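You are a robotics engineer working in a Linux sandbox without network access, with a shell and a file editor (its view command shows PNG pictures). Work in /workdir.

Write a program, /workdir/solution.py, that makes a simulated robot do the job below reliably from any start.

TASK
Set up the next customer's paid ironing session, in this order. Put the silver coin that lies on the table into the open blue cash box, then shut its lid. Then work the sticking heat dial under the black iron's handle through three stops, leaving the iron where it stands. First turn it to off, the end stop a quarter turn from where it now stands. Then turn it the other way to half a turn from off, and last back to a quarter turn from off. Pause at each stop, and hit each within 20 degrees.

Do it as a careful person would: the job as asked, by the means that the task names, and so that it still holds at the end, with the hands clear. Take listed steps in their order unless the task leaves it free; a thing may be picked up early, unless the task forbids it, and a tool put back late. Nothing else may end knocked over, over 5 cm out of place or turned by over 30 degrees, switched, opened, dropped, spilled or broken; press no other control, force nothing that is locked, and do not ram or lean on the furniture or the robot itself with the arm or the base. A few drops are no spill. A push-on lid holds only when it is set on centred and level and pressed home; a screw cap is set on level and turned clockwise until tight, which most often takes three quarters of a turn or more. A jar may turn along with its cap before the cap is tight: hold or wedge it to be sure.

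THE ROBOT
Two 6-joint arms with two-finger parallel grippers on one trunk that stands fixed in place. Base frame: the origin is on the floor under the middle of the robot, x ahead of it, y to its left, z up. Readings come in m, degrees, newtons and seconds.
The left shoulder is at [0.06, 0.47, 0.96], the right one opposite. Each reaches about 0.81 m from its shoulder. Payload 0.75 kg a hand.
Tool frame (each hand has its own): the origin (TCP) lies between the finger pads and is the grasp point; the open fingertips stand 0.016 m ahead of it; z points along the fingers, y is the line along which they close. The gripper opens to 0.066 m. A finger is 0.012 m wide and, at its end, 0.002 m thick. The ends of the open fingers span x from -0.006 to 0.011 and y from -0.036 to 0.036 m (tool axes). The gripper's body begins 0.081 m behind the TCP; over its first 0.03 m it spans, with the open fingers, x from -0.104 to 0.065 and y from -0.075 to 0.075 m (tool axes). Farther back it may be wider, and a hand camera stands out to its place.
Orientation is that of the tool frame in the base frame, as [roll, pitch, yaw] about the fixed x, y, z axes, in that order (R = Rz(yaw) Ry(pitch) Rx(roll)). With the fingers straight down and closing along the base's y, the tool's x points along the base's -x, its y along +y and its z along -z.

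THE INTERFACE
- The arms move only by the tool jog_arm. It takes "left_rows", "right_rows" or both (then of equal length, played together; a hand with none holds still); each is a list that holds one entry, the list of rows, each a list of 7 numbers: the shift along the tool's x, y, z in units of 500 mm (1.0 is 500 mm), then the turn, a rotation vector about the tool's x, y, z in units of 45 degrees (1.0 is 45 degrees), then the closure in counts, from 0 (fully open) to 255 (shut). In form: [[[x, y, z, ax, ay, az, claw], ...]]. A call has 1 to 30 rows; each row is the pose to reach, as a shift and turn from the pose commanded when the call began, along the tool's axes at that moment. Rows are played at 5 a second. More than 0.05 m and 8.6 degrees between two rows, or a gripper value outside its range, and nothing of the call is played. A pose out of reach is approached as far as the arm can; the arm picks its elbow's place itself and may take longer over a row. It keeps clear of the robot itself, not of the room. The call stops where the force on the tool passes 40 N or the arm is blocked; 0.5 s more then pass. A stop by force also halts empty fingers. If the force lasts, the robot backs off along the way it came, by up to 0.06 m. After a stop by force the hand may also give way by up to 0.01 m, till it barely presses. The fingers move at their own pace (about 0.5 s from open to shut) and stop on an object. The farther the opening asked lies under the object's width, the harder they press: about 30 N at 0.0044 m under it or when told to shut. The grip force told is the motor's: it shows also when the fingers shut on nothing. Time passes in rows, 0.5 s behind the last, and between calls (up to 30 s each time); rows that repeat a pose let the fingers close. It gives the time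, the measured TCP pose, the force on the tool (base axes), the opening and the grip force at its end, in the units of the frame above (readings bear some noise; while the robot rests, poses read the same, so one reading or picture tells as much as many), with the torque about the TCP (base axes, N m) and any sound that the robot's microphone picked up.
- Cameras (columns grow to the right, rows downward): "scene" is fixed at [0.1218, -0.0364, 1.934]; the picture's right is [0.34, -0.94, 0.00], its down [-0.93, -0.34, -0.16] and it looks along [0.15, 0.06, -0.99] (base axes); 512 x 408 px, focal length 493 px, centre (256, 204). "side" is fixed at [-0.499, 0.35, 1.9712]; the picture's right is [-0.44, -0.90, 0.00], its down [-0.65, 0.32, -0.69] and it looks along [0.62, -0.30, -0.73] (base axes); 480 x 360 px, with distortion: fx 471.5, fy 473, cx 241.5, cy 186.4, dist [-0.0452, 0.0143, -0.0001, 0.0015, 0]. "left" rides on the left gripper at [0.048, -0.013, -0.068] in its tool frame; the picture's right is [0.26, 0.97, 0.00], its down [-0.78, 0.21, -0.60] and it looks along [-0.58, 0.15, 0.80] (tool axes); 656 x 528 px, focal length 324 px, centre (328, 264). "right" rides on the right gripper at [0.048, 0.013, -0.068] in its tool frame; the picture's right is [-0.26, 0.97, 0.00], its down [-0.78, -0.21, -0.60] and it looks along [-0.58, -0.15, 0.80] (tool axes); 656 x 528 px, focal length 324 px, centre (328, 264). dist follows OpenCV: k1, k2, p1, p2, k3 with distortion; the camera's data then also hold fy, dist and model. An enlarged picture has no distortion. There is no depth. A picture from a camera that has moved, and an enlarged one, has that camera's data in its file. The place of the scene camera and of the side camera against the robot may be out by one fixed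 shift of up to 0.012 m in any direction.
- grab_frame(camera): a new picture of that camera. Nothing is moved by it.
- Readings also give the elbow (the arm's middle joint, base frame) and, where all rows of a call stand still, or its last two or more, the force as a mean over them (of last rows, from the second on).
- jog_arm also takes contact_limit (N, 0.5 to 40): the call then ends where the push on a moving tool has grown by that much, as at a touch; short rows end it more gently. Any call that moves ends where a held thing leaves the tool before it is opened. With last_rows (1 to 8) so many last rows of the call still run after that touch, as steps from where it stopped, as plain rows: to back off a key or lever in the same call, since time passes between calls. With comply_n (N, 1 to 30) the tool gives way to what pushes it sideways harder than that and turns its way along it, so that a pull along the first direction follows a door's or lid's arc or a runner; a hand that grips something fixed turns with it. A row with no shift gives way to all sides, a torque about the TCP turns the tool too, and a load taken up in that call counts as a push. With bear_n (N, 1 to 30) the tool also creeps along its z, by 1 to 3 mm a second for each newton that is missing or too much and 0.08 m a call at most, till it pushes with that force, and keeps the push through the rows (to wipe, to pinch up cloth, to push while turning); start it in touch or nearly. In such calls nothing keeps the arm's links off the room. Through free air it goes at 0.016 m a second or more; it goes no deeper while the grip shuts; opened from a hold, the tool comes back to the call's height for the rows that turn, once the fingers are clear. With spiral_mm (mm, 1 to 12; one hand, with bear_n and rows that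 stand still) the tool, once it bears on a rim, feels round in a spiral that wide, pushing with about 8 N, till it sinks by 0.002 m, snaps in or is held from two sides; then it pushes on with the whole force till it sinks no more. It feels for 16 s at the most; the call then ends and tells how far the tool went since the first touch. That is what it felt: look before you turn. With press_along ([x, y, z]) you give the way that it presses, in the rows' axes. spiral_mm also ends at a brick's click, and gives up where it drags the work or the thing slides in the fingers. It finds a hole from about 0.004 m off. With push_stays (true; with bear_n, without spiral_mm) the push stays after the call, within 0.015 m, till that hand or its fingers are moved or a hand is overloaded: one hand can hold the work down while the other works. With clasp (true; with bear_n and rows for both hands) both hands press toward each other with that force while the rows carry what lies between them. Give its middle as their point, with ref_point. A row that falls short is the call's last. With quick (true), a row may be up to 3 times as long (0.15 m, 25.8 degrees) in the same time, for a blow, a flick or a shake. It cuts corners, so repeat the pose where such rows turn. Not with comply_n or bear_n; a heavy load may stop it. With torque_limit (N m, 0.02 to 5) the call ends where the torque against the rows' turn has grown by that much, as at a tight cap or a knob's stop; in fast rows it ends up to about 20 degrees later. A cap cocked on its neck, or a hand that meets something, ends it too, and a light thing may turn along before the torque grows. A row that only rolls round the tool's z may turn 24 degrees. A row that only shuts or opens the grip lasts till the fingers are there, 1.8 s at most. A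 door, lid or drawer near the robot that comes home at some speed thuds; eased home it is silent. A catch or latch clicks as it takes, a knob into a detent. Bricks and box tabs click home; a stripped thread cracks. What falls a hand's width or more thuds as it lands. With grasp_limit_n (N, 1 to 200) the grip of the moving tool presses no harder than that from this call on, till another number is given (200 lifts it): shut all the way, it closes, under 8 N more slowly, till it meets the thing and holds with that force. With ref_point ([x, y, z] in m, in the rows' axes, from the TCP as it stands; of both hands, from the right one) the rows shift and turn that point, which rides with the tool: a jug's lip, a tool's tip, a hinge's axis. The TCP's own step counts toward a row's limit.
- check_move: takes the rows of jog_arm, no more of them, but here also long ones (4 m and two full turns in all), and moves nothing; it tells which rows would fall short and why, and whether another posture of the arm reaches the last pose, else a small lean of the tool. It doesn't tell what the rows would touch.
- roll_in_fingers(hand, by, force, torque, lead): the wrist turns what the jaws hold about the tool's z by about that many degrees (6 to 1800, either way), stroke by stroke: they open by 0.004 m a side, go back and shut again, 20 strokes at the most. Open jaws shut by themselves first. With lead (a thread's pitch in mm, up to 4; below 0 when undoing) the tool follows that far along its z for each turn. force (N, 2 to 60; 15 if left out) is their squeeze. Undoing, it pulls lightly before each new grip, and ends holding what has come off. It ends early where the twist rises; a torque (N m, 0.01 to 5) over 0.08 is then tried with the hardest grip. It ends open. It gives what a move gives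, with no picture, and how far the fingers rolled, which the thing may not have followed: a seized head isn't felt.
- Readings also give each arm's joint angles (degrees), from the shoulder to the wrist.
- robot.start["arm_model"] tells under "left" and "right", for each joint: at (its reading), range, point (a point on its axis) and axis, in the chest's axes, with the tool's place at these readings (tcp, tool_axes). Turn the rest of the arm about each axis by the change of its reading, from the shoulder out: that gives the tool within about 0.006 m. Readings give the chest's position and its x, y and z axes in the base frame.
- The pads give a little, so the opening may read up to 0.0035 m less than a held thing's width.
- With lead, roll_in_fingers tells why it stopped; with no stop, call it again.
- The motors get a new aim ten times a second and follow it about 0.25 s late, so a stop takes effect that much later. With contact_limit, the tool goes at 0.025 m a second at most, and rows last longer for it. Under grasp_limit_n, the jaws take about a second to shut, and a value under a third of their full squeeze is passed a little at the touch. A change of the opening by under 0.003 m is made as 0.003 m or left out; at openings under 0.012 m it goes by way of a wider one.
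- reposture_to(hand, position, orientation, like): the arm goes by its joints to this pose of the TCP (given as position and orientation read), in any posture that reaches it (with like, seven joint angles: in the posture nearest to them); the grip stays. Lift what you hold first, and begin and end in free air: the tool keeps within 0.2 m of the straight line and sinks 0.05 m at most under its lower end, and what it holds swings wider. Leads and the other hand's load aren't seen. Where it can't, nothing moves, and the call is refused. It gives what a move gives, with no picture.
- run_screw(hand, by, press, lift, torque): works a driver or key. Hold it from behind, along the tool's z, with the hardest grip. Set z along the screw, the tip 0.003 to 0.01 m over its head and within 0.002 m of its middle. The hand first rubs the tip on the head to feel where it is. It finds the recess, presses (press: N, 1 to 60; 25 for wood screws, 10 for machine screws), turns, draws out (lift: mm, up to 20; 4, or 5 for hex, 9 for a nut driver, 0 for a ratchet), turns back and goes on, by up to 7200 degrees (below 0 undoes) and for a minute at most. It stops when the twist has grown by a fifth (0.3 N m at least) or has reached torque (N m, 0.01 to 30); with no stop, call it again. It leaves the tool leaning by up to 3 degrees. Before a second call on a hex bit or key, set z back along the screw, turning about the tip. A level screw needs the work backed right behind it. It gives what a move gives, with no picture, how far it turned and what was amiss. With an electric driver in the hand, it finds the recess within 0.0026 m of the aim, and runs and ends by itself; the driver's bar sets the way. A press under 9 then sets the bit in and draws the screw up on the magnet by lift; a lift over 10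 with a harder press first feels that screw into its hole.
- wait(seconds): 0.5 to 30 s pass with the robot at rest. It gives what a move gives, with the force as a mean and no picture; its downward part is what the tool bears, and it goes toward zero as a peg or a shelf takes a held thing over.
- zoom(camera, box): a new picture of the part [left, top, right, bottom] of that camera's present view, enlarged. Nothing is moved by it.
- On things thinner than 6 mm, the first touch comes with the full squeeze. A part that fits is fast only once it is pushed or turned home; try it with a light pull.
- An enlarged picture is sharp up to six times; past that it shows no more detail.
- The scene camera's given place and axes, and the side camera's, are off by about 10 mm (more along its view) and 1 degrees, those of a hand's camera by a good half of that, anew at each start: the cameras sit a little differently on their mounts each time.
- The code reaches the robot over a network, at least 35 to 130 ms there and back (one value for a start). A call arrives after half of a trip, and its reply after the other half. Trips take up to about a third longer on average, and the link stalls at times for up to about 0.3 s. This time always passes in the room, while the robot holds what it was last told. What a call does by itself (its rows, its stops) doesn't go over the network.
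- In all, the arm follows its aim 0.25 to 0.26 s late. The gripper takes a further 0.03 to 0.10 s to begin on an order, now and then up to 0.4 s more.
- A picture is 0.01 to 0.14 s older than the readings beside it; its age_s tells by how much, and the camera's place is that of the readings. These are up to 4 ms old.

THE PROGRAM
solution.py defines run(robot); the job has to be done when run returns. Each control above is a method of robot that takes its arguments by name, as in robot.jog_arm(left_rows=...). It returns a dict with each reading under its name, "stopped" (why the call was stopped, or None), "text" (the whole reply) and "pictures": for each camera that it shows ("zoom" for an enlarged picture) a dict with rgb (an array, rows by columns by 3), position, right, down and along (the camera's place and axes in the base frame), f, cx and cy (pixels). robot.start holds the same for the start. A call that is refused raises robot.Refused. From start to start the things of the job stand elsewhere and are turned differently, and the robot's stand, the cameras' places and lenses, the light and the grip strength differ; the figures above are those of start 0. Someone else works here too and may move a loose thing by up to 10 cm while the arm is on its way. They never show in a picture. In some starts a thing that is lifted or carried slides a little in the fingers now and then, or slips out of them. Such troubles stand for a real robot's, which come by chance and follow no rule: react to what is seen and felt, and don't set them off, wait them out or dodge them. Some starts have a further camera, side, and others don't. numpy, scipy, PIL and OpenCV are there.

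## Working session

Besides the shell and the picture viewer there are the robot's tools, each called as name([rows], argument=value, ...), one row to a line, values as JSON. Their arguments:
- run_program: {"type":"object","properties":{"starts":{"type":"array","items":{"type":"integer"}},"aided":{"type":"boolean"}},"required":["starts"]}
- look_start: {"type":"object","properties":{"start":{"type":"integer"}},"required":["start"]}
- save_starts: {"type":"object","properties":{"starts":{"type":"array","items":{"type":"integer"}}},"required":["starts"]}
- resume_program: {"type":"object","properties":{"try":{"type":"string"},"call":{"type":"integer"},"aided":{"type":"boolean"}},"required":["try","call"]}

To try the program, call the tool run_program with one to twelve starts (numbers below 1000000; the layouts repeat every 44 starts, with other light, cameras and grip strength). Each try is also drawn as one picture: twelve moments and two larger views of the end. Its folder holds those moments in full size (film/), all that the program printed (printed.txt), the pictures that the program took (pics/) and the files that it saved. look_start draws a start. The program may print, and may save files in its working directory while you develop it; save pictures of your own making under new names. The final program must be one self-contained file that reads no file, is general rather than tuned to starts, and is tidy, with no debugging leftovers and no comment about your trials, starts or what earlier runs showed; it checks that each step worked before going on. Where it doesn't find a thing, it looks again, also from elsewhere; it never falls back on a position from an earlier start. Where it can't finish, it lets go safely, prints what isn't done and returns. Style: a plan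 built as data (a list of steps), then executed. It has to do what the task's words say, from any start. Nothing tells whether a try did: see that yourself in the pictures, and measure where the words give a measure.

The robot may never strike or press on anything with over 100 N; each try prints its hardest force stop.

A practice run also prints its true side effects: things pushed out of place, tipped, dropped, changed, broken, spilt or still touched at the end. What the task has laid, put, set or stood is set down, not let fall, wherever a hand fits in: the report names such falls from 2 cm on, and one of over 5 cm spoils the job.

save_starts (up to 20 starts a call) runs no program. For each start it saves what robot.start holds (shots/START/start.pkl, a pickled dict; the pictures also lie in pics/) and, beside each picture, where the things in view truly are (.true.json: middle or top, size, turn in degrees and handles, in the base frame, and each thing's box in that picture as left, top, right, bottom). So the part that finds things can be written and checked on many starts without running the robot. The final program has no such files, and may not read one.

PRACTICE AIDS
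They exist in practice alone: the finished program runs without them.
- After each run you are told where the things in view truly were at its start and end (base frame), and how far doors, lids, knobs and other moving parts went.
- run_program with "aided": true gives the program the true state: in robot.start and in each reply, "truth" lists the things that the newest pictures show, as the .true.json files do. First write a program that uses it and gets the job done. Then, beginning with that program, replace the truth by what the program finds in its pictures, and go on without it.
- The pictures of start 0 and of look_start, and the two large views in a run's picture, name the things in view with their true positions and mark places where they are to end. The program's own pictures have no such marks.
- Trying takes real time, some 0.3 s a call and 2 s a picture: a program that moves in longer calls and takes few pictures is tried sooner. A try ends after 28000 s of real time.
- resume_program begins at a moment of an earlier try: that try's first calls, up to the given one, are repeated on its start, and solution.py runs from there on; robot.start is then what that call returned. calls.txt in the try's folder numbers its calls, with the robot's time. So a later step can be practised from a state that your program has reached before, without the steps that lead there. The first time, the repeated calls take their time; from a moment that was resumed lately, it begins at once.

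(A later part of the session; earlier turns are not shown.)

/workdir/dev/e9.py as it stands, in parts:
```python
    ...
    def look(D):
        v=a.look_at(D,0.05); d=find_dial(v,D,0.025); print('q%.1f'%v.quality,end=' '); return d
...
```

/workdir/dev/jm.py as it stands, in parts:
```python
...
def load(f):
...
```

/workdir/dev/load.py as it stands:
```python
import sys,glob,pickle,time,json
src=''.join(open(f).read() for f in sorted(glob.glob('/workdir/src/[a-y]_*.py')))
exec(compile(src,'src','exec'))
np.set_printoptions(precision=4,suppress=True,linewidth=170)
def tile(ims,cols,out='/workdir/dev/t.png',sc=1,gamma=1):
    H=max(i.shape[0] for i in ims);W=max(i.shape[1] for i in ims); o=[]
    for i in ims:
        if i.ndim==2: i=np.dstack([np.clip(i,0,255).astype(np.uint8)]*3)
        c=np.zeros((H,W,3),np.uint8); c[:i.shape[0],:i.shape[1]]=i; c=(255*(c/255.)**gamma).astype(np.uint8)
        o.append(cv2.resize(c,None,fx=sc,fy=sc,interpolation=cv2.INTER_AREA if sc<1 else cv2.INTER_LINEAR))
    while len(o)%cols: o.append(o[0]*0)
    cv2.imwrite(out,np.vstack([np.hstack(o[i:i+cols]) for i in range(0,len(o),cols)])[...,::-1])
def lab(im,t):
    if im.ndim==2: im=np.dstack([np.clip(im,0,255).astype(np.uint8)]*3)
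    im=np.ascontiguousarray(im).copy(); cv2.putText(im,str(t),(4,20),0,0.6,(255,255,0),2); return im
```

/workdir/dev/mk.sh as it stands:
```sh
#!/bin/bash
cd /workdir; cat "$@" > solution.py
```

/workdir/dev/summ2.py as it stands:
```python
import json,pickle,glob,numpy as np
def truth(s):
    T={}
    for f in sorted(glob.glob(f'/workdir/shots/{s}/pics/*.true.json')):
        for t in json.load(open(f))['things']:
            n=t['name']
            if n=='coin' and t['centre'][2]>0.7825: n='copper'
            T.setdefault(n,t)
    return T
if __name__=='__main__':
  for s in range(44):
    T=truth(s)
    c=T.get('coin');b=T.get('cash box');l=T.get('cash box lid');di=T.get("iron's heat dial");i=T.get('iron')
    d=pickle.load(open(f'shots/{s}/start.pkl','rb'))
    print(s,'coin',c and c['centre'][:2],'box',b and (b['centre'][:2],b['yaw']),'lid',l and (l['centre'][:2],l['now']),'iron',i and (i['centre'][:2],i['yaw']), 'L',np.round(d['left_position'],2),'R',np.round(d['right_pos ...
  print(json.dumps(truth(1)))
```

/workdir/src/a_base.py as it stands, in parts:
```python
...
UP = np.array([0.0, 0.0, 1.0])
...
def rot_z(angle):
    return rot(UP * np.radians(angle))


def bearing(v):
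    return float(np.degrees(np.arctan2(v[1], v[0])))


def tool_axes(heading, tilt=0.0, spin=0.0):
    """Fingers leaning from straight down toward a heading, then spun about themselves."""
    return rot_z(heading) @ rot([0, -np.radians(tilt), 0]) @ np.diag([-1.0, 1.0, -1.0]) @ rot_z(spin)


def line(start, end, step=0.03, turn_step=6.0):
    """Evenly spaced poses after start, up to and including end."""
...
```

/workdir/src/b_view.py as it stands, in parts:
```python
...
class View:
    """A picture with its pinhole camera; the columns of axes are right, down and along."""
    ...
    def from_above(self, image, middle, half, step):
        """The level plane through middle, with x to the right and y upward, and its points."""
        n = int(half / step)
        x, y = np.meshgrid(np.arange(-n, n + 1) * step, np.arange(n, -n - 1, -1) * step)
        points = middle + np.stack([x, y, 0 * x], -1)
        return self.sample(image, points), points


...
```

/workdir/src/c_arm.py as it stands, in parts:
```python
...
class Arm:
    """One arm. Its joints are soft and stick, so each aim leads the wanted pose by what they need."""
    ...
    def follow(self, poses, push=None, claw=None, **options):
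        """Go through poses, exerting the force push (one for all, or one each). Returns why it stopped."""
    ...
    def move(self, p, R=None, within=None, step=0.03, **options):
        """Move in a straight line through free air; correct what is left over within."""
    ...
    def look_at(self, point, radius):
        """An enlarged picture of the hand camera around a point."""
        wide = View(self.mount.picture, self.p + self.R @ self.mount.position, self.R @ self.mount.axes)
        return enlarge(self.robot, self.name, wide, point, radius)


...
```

View /workdir/dev/t.png

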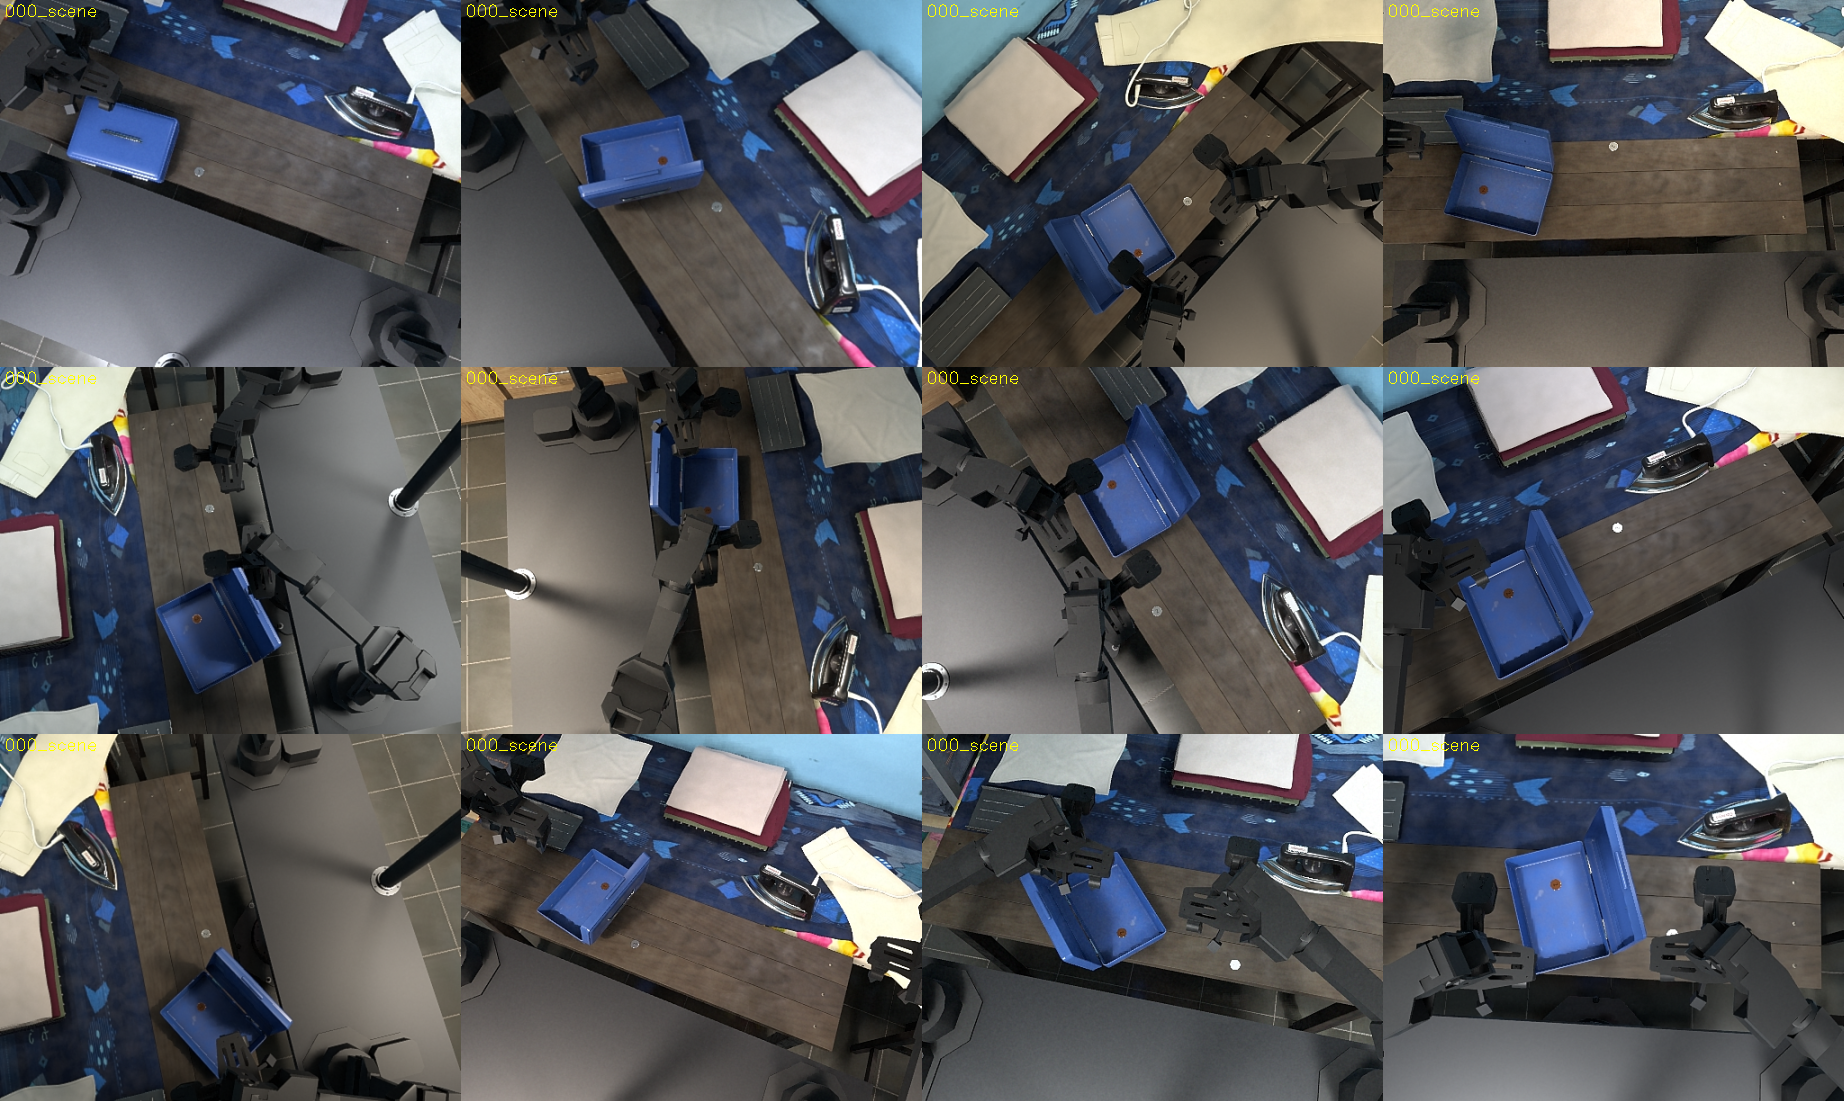

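```bash
cd /workdir; cat > dev/e11.py <<'E'


np.set_printoptions(precision=4,suppress=True,linewidth=160)
def things(o):
    T={}
    for t in o['truth']: T.setdefault(t['name'],t)
    return T
def run(robot):
    T=things(robot.start); B=np.array(T['cash box']['centre']); H=rot_z(T['cash box']['yaw']); P=np.array(T['cash box lid']['pivot'])
    print(T['cash box lid'])
    a=Arm(robot,'left'); a.claw=255
    def lidpt(ang,r,t,s=0): 
        c,n=np.cos(np.radians(ang)),np.sin(np.radians(ang))
        return P+H@[s,-r*c+t*n,r*n+t*c]
    def pose(pt):
        R=tool_axes(bearing(pt-a.shoulder),0); return pt-R@[0.003,0,0.016],R
    def st(tag):
        t=things(a.reply); print(tag,'lid',t.get('cash box lid',{}).get('now'),'box',t.get('cash box',{}).get('centre'),t.get('cash box',{}).get('yaw'),'F',a.force.round(0),a.reply['stopped'] or '',[l for l in a.reply['text'].split('\n') if 'sound' in l or 'hear' in l])
    p0=lidpt(105,0.135,0.075)
    a.move(*pose(p0*[1,1,0]+[0,0,1.07]))
    a.move(*pose(p0)); st('behind')
    robot.grab_frame(camera='side')
    for ang in range(105,-1,-7):
        a.follow(line((a.p,a.R),pose(lidpt(ang,0.135,0.03)),0.005)); st(ang)
        if ang in (91,63,28): robot.grab_frame(camera='side')
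    robot.grab_frame(camera='side')
    a.move(a.p+UP*0.1); st('end')
E
dev/mk.sh src/[a-d]_*.py dev/e11.py
```

```text
(no output)
```

run_program(starts=[4], aided=true)

```text
start 4: the program ran to its end; ended at 30 s after 24 calls; force stops 0; side effects: none; picture: runs/022_start4/film.png
truly, at the start (base frame, m): coin middle [0.292, -0.023, 0.781], turned 109.0 degrees; cash box middle [0.354, 0.295, 0.806], turned 7.0 degrees; cash box lid middle [0.337, 0.424, 0.914], turned to 105.0 degrees (shut 0.0, open 105.0); iron's heat dial middle [0.57, -0.194, 0.832], turned to 90.0 degrees (shut 0.0, open 270.0); coin middle [0.296, 0.293, 0.785], turned 17.0 degrees
truly, at the end (base frame, m): coin middle [0.292, -0.023, 0.781], turned 109.0 degrees; cash box middle [0.354, 0.295, 0.807], turned 8.0 degrees; cash box lid middle [0.354, 0.293, 0.856], turned to -0.0 degrees (shut 0.0, open 105.0); iron's heat dial middle [0.57, -0.194, 0.832], turned to 90.0 degrees (shut 0.0, open 270.0); coin middle [0.296, 0.293, 0.785], turned 17.0 degrees
truly, parts that move: cash box lid turns from 0 (shut) to 105 (open) degrees: 105 at the start, -0 to 105 on the way, -0 at the end; iron's heat dial turns from 0 (shut) to 270 (open) degrees: 90 at the start, 90 to 90 on the way, 90 at the end
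{'name': 'cash box lid', 'centre': [0.337, 0.424, 0.914], 'handles': [[0.336, 0.43, 1.0]], 'moves': 'turns', 'axis': [-0.99, -0.13, 0.0], 'pivot': [0.343, 0.38, 0.834], 'now': 105.0, 'shut_open': [0.0, 105.0]}
behind lid 105.0 box [0.354, 0.295, 0.806] 7.0 F [0. 1. 7.]  []
105 lid 94.8 box [0.354, 0.295, 0.807] 7.0 F [-8.  2. -2.]  []
98 lid 89.8 box [0.354, 0.295, 0.807] 8.0 F [-10.   2.  -4.]  []
91 lid 84.3 box [0.354, 0.295, 0.807] 8.0 F [-11.   4.  -5.]  []
84 lid 79.3 box [0.354, 0.295, 0.807] 8.0 F [-11.   5.  -6.]  []
77 lid 73.7 box [0.354, 0.295, 0.807] 8.0 F [-11.   4.  -3.]  []
70 lid -0.0 box [0.354, 0.295, 0.807] 8.0 F [-12.   5.  -3.]  ['heard: click']
63 lid -0.0 box [0.354, 0.295, 0.807] 8.0 F [-11.   6.  -3.]  []
56 lid -0.0 box [0.354, 0.295, 0.807] 8.0 F [-10.   6.  -2.]  []
49 lid -0.0 box [0.354, 0.295, 0.807] 8.0 F [-10.   6.  -1.]  []
42 lid -0.0 box [0.354, 0.295, 0.807] 8.0 F [-7.  4.  1.]  []
35 lid -0.0 box [0.354, 0.295, 0.807] 8.0 F [-11.   7.  -2.]  []
28 lid -0.0 box [0.354, 0.295, 0.807] 8.0 F [ 2. -0.  7.]  []
21 lid -0.0 box [0.354, 0.295, 0.807] 8.0 F [-1.  2.  5.]  []
14 lid -0.0 box [0.354, 0.295, 0.807] 8.0 F [-0.  0.  5.]  []
7 lid -0.0 box [0.354, 0.295, 0.807] 8.0 F [-1.  2.  6.]  []
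0 lid -0.0 box [0.354, 0.295, 0.807] 8.0 F [ 3. -1.  6.]  []
end lid -0.0 box [0.354, 0.295, 0.807] 8.0 F [ 0.  0. -9.]  []
```

View /workdir/runs/022_start4/film.png

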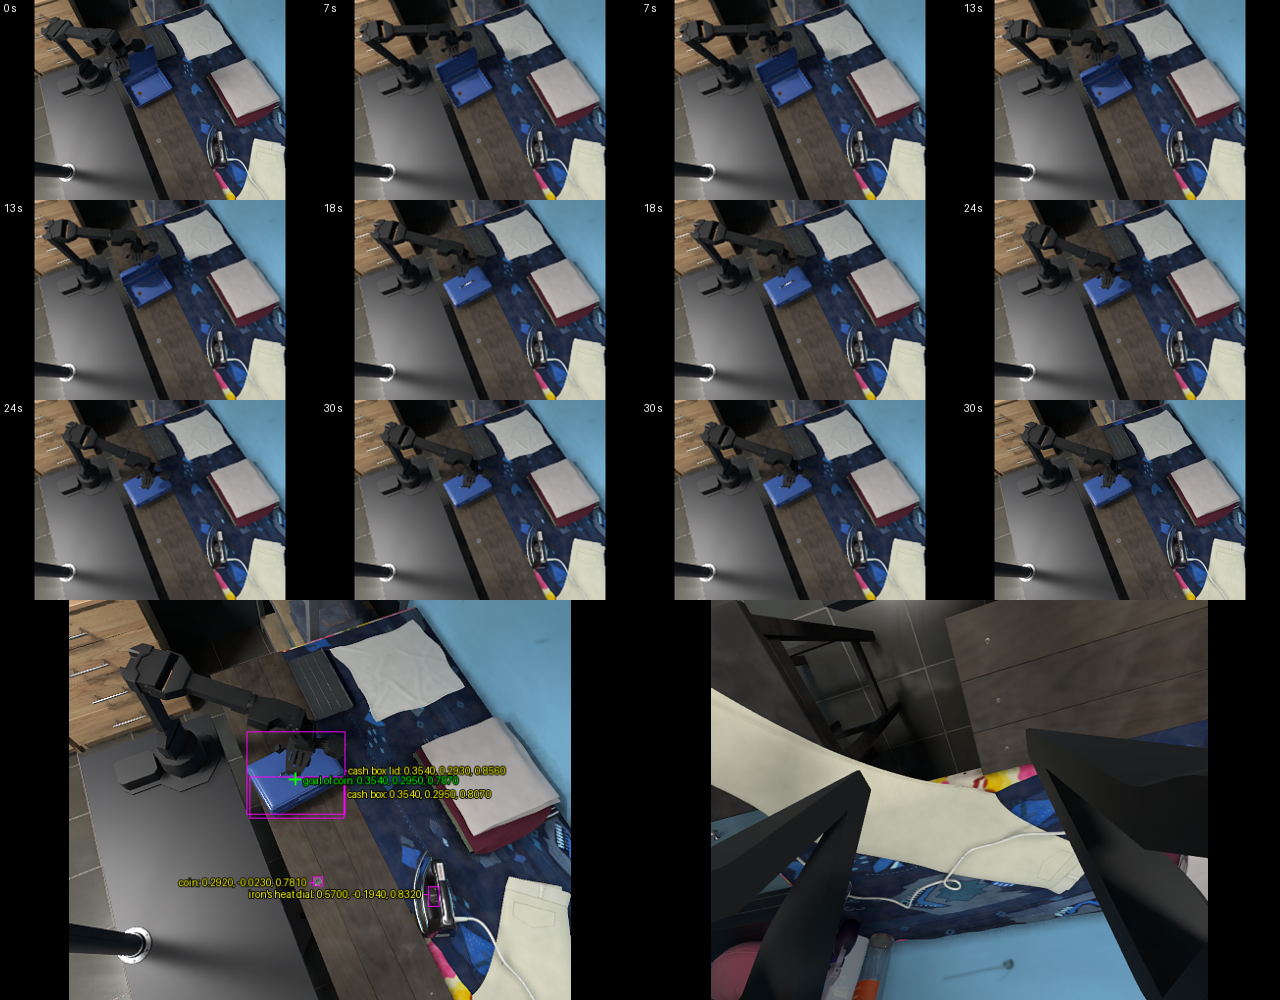

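```bash
cd /workdir; cat > dev/e12.py <<'E'


import pickle
np.set_printoptions(precision=4,suppress=True,linewidth=160)
def things(o):
    T={}
    for t in o['truth']: T.setdefault(t['name'],t)
    return T
def run(robot):
    T=things(robot.start); C=np.array([t for t in robot.start['truth'] if t['name']=='coin' and t['centre'][2]<0.783][0]['centre'])
    name='left' if C[1]>-0.07 else 'right'
    a=Arm(robot,name)
    az=bearing(C-a.shoulder)
    for tilt in range(0,40,2):
        R=tool_axes(az,tilt)
        if np.linalg.norm(C+UP*0.08-R[:,2]*(a.hand+0.016)-a.shoulder)<0.585: break
    print(name,tilt)
    out=[]
    def rec(v,k): out.append(dict(k=k,pic=v.picture,pos=v.position,axes=v.axes,p=a.p,R=a.R,w=a.width))
    a.move(C+UP*0.3-rot_z(az)@[0.08,0,0],R)
    for h in (0.12,0.06,0.03):
        a.move(C+UP*h-R@[0.003,0,0.016],R,within=0.003)
        rec(a.look(),'wide'); rec(a.look_at(C,0.035),'zoom')
    pickle.dump(dict(C=C,out=out,name=name,tilt=tilt),open('coin.pkl','wb'))
E
dev/mk.sh src/[a-d]_*.py dev/e12.py
```

```text
(no output)
```

run_program(starts=[4,14,41,15,37,27,43,29], aided=true)

```text
start 4: the program ran to its end; ended at 11 s after 13 calls; force stops 0; side effects: none; picture: runs/023_start4/film.png
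truly, at the start (base frame, m): coin middle [0.292, -0.023, 0.781], turned 109.0 degrees; cash box middle [0.354, 0.295, 0.806], turned 7.0 degrees; cash box lid middle [0.337, 0.424, 0.914], turned to 105.0 degrees (shut 0.0, open 105.0); iron's heat dial middle [0.57, -0.194, 0.832], turned to 90.0 degrees (shut 0.0, open 270.0); coin middle [0.296, 0.293, 0.785], turned 17.0 degrees
truly, at the end (base frame, m): coin middle [0.292, -0.023, 0.781], turned 109.0 degrees; cash box middle [0.354, 0.295, 0.806], turned 7.0 degrees; cash box lid middle [0.337, 0.424, 0.914], turned to 105.0 degrees (shut 0.0, open 105.0); iron's heat dial middle [0.57, -0.194, 0.832], turned to 90.0 degrees (shut 0.0, open 270.0); coin middle [0.296, 0.293, 0.785], turned 17.0 degrees; iron middle [0.575, -0.18, 0.834], turned 69.0 degrees
truly, parts that move: cash box lid turns from 0 (shut) to 105 (open) degrees: 105 at the start, 105 to 105 on the way, 105 at the end; iron's heat dial turns from 0 (shut) to 270 (open) degrees: 90 at the start, 90 to 90 on the way, 90 at the end
left 0

start 14: the program ran to its end; ended at 9 s after 12 calls; force stops 0; side effects: none; picture: runs/023_start14/film.png
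truly, at the start (base frame, m): coin middle [0.436, -0.214, 0.781], turned -151.0 degrees; cash box middle [0.366, 0.097, 0.806], turned -105.0 degrees; cash box lid middle [0.491, 0.063, 0.914], turned to 105.0 degrees (shut 0.0, open 105.0); iron's heat dial middle [0.651, -0.254, 0.832], turned to 90.0 degrees (shut 0.0, open 270.0); coin middle [0.386, 0.151, 0.785], turned -96.0 degrees
truly, at the end (base frame, m): coin middle [0.436, -0.214, 0.781], turned -151.0 degrees; cash box middle [0.366, 0.097, 0.806], turned -105.0 degrees; cash box lid middle [0.491, 0.063, 0.914], turned to 105.0 degrees (shut 0.0, open 105.0); iron's heat dial middle [0.651, -0.254, 0.832], turned to 90.0 degrees (shut 0.0, open 270.0); iron middle [0.647, -0.239, 0.834], turned 106.0 degrees; coin middle [0.386, 0.151, 0.785], turned -96.0 degrees
truly, parts that move: cash box lid turns from 0 (shut) to 105 (open) degrees: 105 at the start, 105 to 105 on the way, 105 at the end; iron's heat dial turns from 0 (shut) to 270 (open) degrees: 90 at the start, 90 to 90 on the way, 90 at the end
right 0

start 41: the program ran to its end; ended at 9 s after 11 calls; force stops 0; side effects: none; picture: runs/023_start41/film.png
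truly, at the start (base frame, m): coin middle [0.32, -0.159, 0.781], turned -114.0 degrees; cash box middle [0.324, 0.213, 0.806], turned -64.0 degrees; cash box lid middle [0.441, 0.27, 0.914], turned to 105.0 degrees (shut 0.0, open 105.0); iron's heat dial middle [0.57, -0.203, 0.832], turned to 90.0 degrees (shut 0.0, open 270.0); coin middle [0.304, 0.267, 0.785], turned -55.0 degrees; iron middle [0.574, -0.218, 0.834], turned -76.0 degrees
truly, at the end (base frame, m): coin middle [0.32, -0.159, 0.781], turned -114.0 degrees; cash box middle [0.324, 0.213, 0.806], turned -64.0 degrees; cash box lid middle [0.441, 0.27, 0.914], turned to 105.0 degrees (shut 0.0, open 105.0); iron's heat dial middle [0.57, -0.203, 0.832], turned to 90.0 degrees (shut 0.0, open 270.0); iron middle [0.574, -0.218, 0.834], turned -76.0 degrees; coin middle [0.304, 0.267, 0.785], turned -55.0 degrees
truly, parts that move: cash box lid turns from 0 (shut) to 105 (open) degrees: 105 at the start, 105 to 105 on the way, 105 at the end; iron's heat dial turns from 0 (shut) to 270 (open) degrees: 90 at the start, 90 to 90 on the way, 90 at the end
right 0

start 15: the program ran to its end; ended at 12 s after 13 calls; force stops 0; side effects: none; picture: runs/023_start15/film.png
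truly, at the start (base frame, m): coin middle [0.325, -0.065, 0.781], turned -53.0 degrees; cash box middle [0.419, 0.315, 0.806], turned 9.0 degrees; cash box lid middle [0.399, 0.444, 0.914], turned to 105.0 degrees (shut 0.0, open 105.0); iron's heat dial middle [0.631, -0.18, 0.832], turned to 90.0 degrees (shut 0.0, open 270.0); coin middle [0.362, 0.311, 0.785], turned 18.0 degrees
truly, at the end (base frame, m): coin middle [0.325, -0.065, 0.781], turned -53.0 degrees; cash box middle [0.419, 0.315, 0.806], turned 9.0 degrees; cash box lid middle [0.399, 0.444, 0.914], turned to 105.0 degrees (shut 0.0, open 105.0); iron's heat dial middle [0.631, -0.18, 0.832], turned to 90.0 degrees (shut 0.0, open 270.0); iron middle [0.637, -0.193, 0.834], turned -63.0 degrees; coin middle [0.362, 0.311, 0.785], turned 18.0 degrees
truly, parts that move: cash box lid turns from 0 (shut) to 105 (open) degrees: 105 at the start, 105 to 105 on the way, 105 at the end; iron's heat dial turns from 0 (shut) to 270 (open) degrees: 90 at the start, 90 to 90 on the way, 90 at the end
left 8

start 37: the program ran to its end; ended at 10 s after 11 calls; force stops 0; side effects: none; picture: runs/023_start37/film.png
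truly, at the start (base frame, m): coin middle [0.311, -0.174, 0.781], turned 43.0 degrees; cash box middle [0.383, 0.144, 0.806], turned 41.0 degrees; cash box lid middle [0.297, 0.242, 0.914], turned to 105.0 degrees (shut 0.0, open 105.0); iron's heat dial middle [0.59, -0.322, 0.832], turned to 90.0 degrees (shut 0.0, open 270.0); coin middle [0.337, 0.11, 0.785], turned 51.0 degrees
truly, at the end (base frame, m): coin middle [0.311, -0.174, 0.781], turned 43.0 degrees; cash box middle [0.383, 0.144, 0.806], turned 41.0 degrees; cash box lid middle [0.297, 0.242, 0.914], turned to 105.0 degrees (shut 0.0, open 105.0); iron's heat dial middle [0.59, -0.322, 0.832], turned to 90.0 degrees (shut 0.0, open 270.0); coin middle [0.337, 0.11, 0.785], turned 51.0 degrees; iron middle [0.59, -0.307, 0.834], turned 90.0 degrees
truly, parts that move: cash box lid turns from 0 (shut) to 105 (open) degrees: 105 at the start, 105 to 105 on the way, 105 at the end; iron's heat dial turns from 0 (shut) to 270 (open) degrees: 90 at the start, 90 to 90 on the way, 90 at the end
right 0

start 27: the program ran to its end; ended at 12 s after 14 calls; force stops 0; side effects: none; picture: runs/023_start27/film.png
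truly, at the start (base frame, m): coin middle [0.412, -0.069, 0.781], turned 28.0 degrees; cash box middle [0.389, 0.337, 0.806], turned 83.0 degrees; cash box lid middle [0.26, 0.352, 0.914], turned to 105.0 degrees (shut 0.0, open 105.0); iron's heat dial middle [0.566, -0.21, 0.832], turned to 90.0 degrees (shut 0.0, open 270.0); coin middle [0.377, 0.281, 0.785], turned 92.0 degrees
truly, at the end (base frame, m): coin middle [0.412, -0.069, 0.781], turned 28.0 degrees; cash box middle [0.389, 0.337, 0.806], turned 83.0 degrees; cash box lid middle [0.26, 0.352, 0.914], turned to 105.0 degrees (shut 0.0, open 105.0); iron's heat dial middle [0.566, -0.21, 0.832], turned to 90.0 degrees (shut 0.0, open 270.0); iron middle [0.572, -0.196, 0.834], turned 65.0 degrees; coin middle [0.377, 0.281, 0.785], turned 92.0 degrees
truly, parts that move: cash box lid turns from 0 (shut) to 105 (open) degrees: 105 at the start, 105 to 105 on the way, 105 at the end; iron's heat dial turns from 0 (shut) to 270 (open) degrees: 90 at the start, 90 to 90 on the way, 90 at the end
left 20

start 43: the program ran to its end; ended at 10 s after 11 calls; force stops 0; side effects: none; picture: runs/023_start43/film.png
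truly, at the start (base frame, m): coin middle [0.348, -0.146, 0.781], turned -12.0 degrees; cash box middle [0.387, 0.14, 0.806], turned 7.0 degrees; cash box lid middle [0.372, 0.269, 0.914], turned to 105.0 degrees (shut 0.0, open 105.0); iron's heat dial middle [0.583, -0.232, 0.832], turned to 90.0 degrees (shut 0.0, open 270.0); coin middle [0.329, 0.138, 0.785], turned 16.0 degrees
truly, at the end (base frame, m): coin middle [0.348, -0.146, 0.781], turned -12.0 degrees; cash box middle [0.387, 0.14, 0.806], turned 7.0 degrees; cash box lid middle [0.372, 0.269, 0.914], turned to 105.0 degrees (shut 0.0, open 105.0); iron's heat dial middle [0.583, -0.232, 0.832], turned to 90.0 degrees (shut 0.0, open 270.0); iron middle [0.589, -0.246, 0.834], turned -65.0 degrees; coin middle [0.329, 0.138, 0.785], turned 16.0 degrees
truly, parts that move: cash box lid turns from 0 (shut) to 105 (open) degrees: 105 at the start, 105 to 105 on the way, 105 at the end; iron's heat dial turns from 0 (shut) to 270 (open) degrees: 90 at the start, 90 to 90 on the way, 90 at the end
right 0

start 29: the program ran to its end; ended at 9 s after 11 calls; force stops 0; side effects: none; picture: runs/023_start29/film.png
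truly, at the start (base frame, m): coin middle [0.386, -0.013, 0.781], turned -79.0 degrees; cash box middle [0.357, 0.277, 0.806], turned -49.0 degrees; cash box lid middle [0.455, 0.362, 0.914], turned to 105.0 degrees (shut 0.0, open 105.0); iron's heat dial middle [0.586, -0.164, 0.832], turned to 90.0 degrees (shut 0.0, open 270.0); coin middle [0.323, 0.324, 0.785], turned -40.0 degrees
truly, at the end (base frame, m): coin middle [0.386, -0.013, 0.781], turned -79.0 degrees; cash box middle [0.357, 0.277, 0.806], turned -49.0 degrees; cash box lid middle [0.455, 0.362, 0.914], turned to 105.0 degrees (shut 0.0, open 105.0); iron's heat dial middle [0.586, -0.164, 0.832], turned to 90.0 degrees (shut 0.0, open 270.0); iron middle [0.582, -0.149, 0.834], turned 104.0 degrees; coin middle [0.323, 0.324, 0.785], turned -40.0 degrees
truly, parts that move: cash box lid turns from 0 (shut) to 105 (open) degrees: 105 at the start, 105 to 105 on the way, 105 at the end; iron's heat dial turns from 0 (shut) to 270 (open) degrees: 90 at the start, 90 to 90 on the way, 90 at the end
left 4
```

```bash
cd /workdir; cat > dev/s.py <<'E'
from load import *
ims=[]
for s in (4,14,41,15,37,27,43,29):
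    d=pickle.load(open(f'/workdir/runs/023_start{s}/coin.pkl','rb'))
    ims+=[lab(d['out'][k]['pic']['rgb'],f'{s} {k}') for k in (3,5)]
print([i.shape for i in ims])
tile(ims,4,sc=0.7)
d=pickle.load(open(f'/workdir/runs/023_start27/coin.pkl','rb'));e=pickle.load(open(f'/workdir/runs/023_start4/coin.pkl','rb'))
tile([d['out'][k]['pic']['rgb'] for k in (0,2,4)]+[e['out'][k]['pic']['rgb'] for k in (0,2,4)],3,out='/workdir/dev/t2.png',sc=0.8)
E
cd dev; python s.py
```

```text
[(528, 656, 3), (528, 656, 3), (528, 656, 3), (528, 656, 3), (528, 656, 3), (528, 656, 3), (528, 656, 3), (528, 656, 3), (528, 656, 3), (528, 656, 3), (528, 656, 3), (528, 656, 3), (528, 656, 3), (528, 656, 3), (528, 656, 3), (528, 656, 3)]
```

View /workdir/dev/t.png

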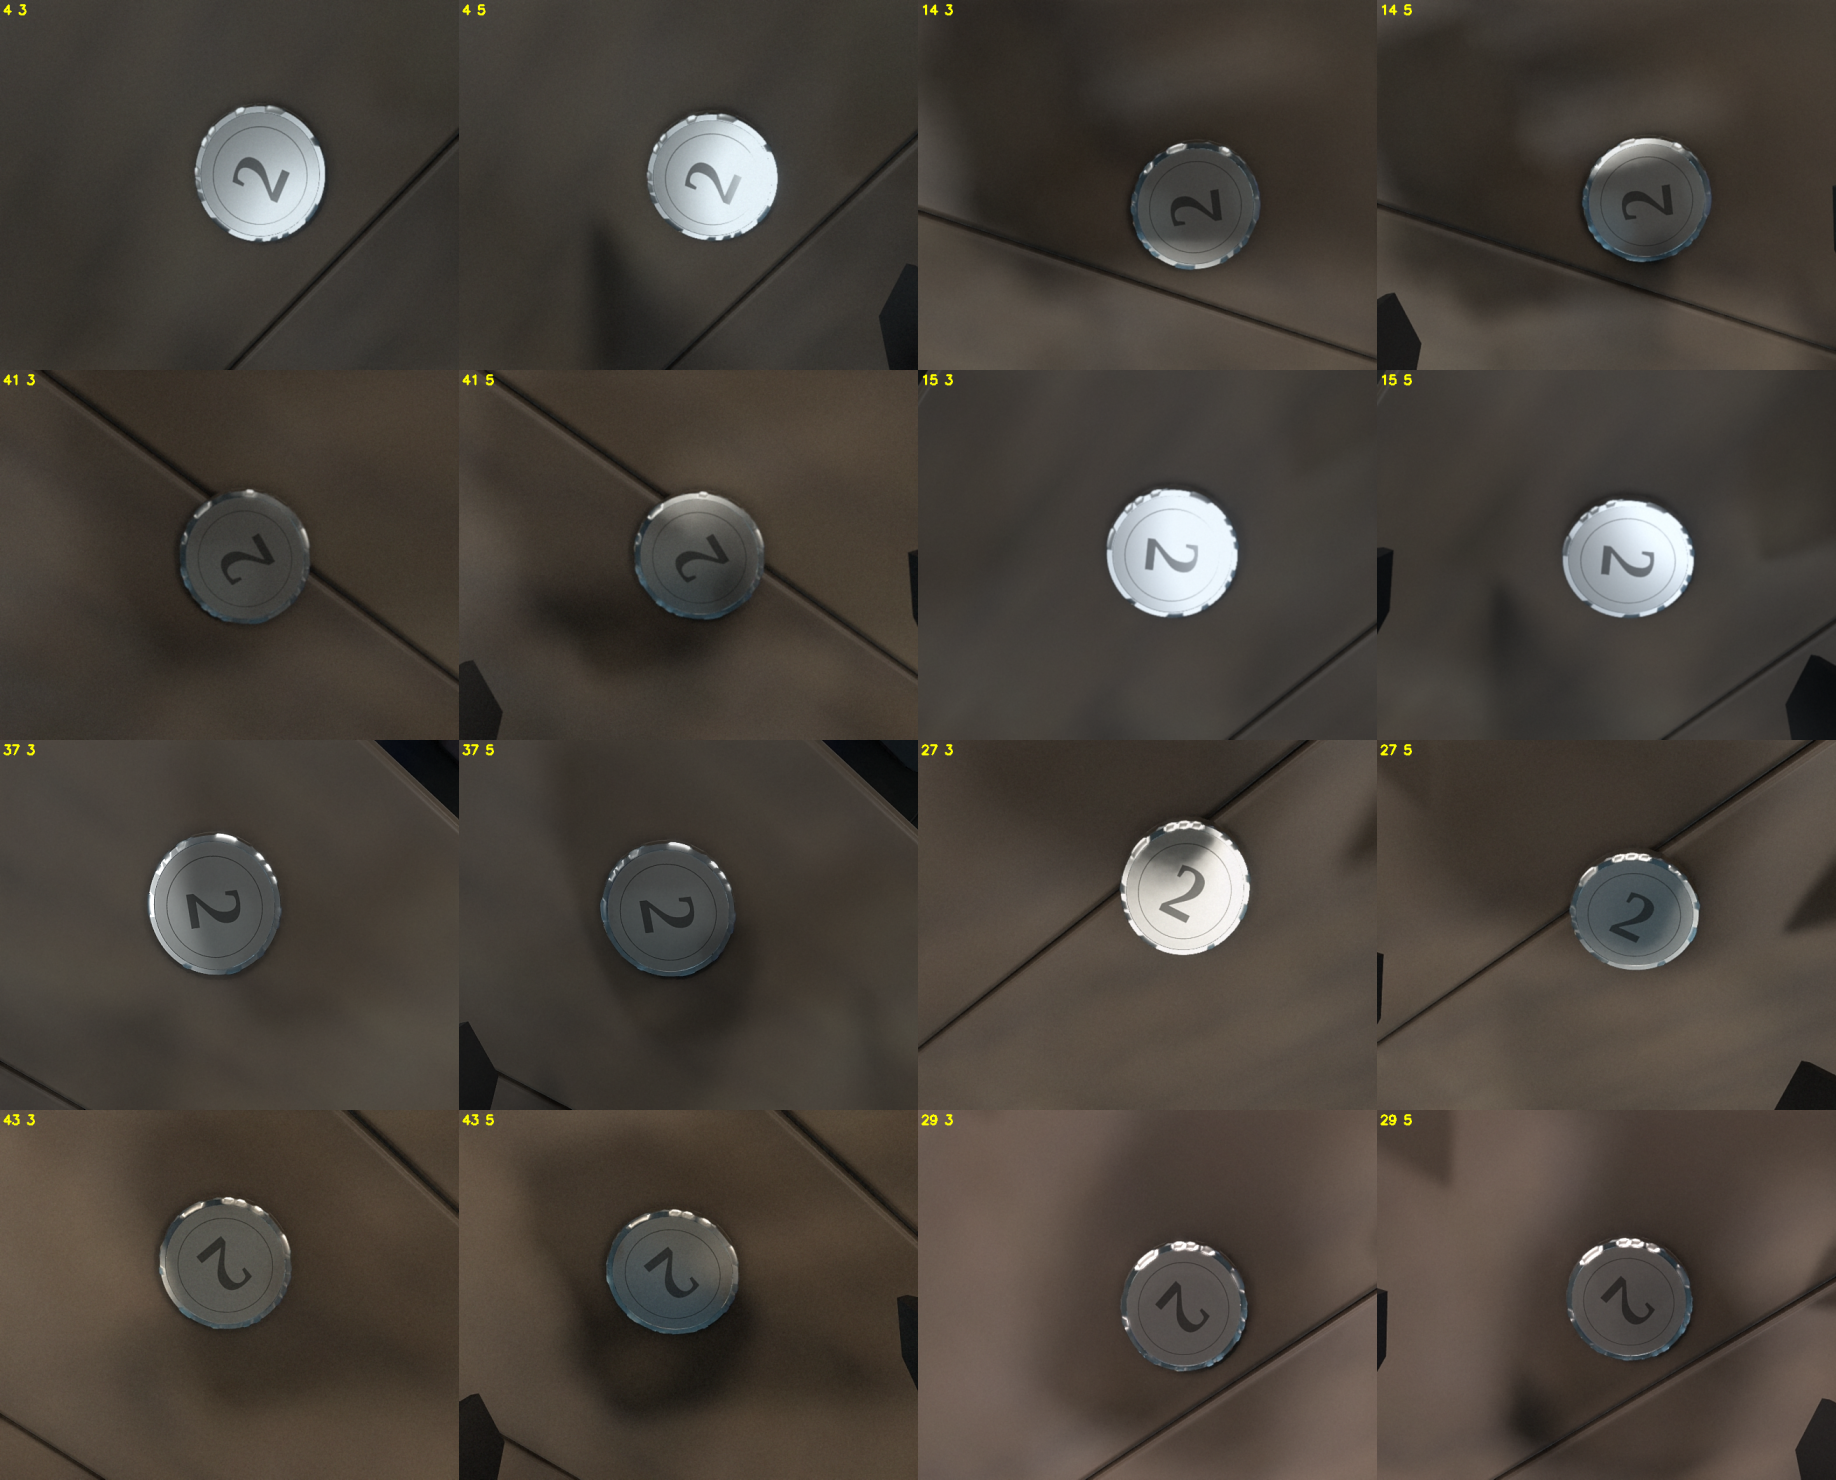

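View /workdir/dev/t2.png

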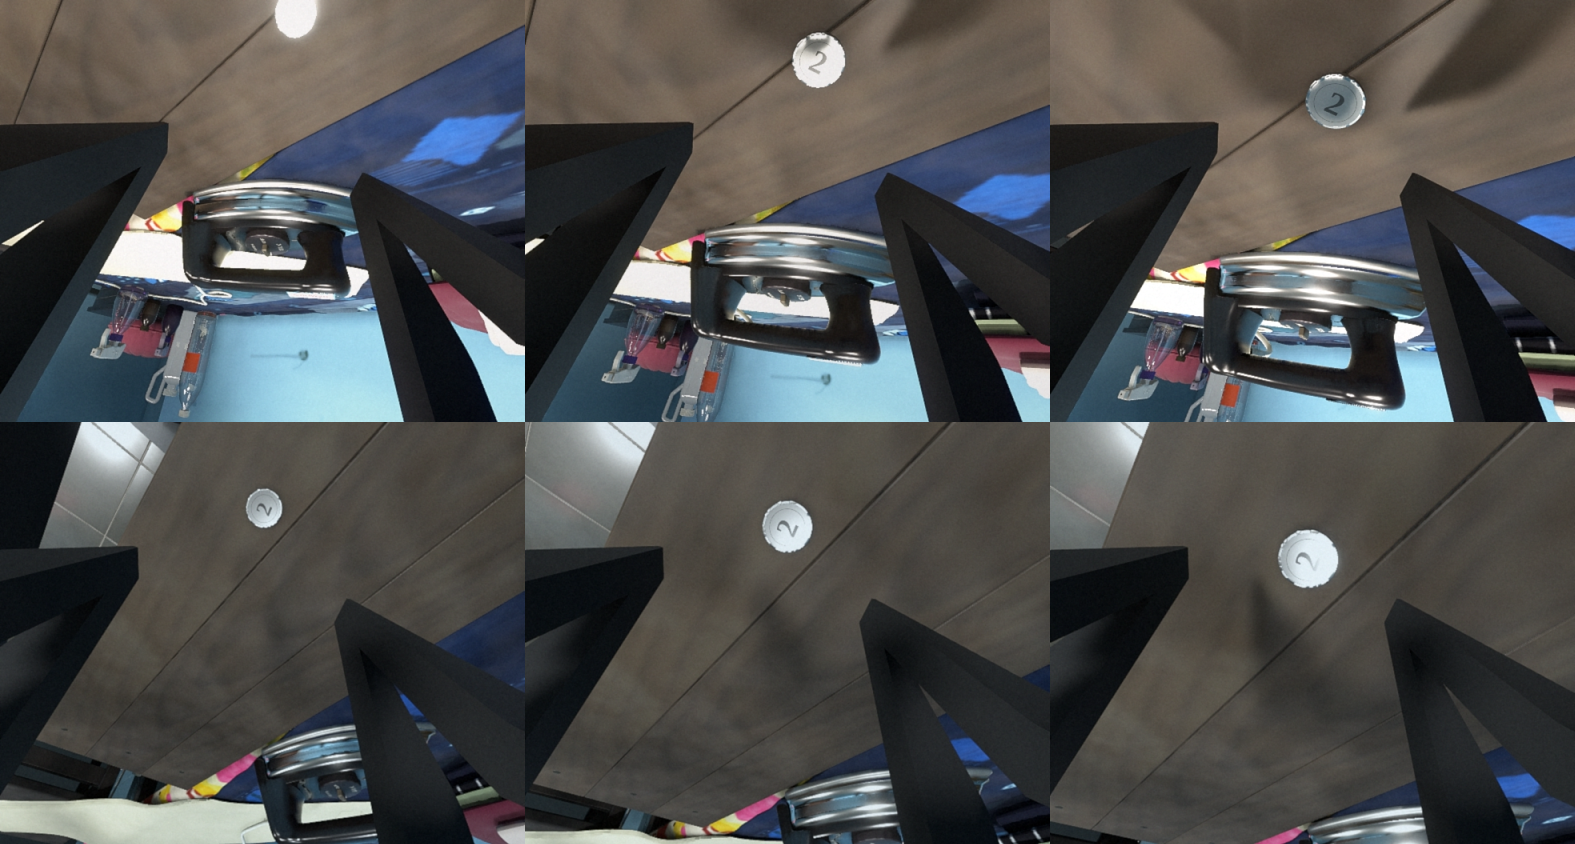

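```bash
cd /workdir; cat > dev/s.py <<'E'
from load import *
from summ2 import truth
ims=[]
for s in range(44):
    d=pickle.load(open(f'/workdir/shots/{s}/start.pkl','rb')); v=View(d['pictures']['scene']); C=np.array(truth(s)['coin']['centre'])
    ims.append(lab(v.from_above(v.rgb,C,0.06,0.0008)[0],s))
for s in (41,2,6,8,12,20,26,39,40,43,10,0):
    d=pickle.load(open(f'/workdir/runs/010_start{s}/cal.pkl','rb')); v=View(d['coin']); C=np.array(truth(s)['coin']['centre'])
    ims.append(lab(v.from_above(v.rgb,C,0.06,0.0008)[0],f'z{s}'))
print(v.f,d.keys())
tile(ims,11,sc=1)
E
cd dev; python s.py
```

```text
2956.3 dict_keys(['T', 'scene', 'iron', 'iron6', 'box', 'coin', 'views'])
```

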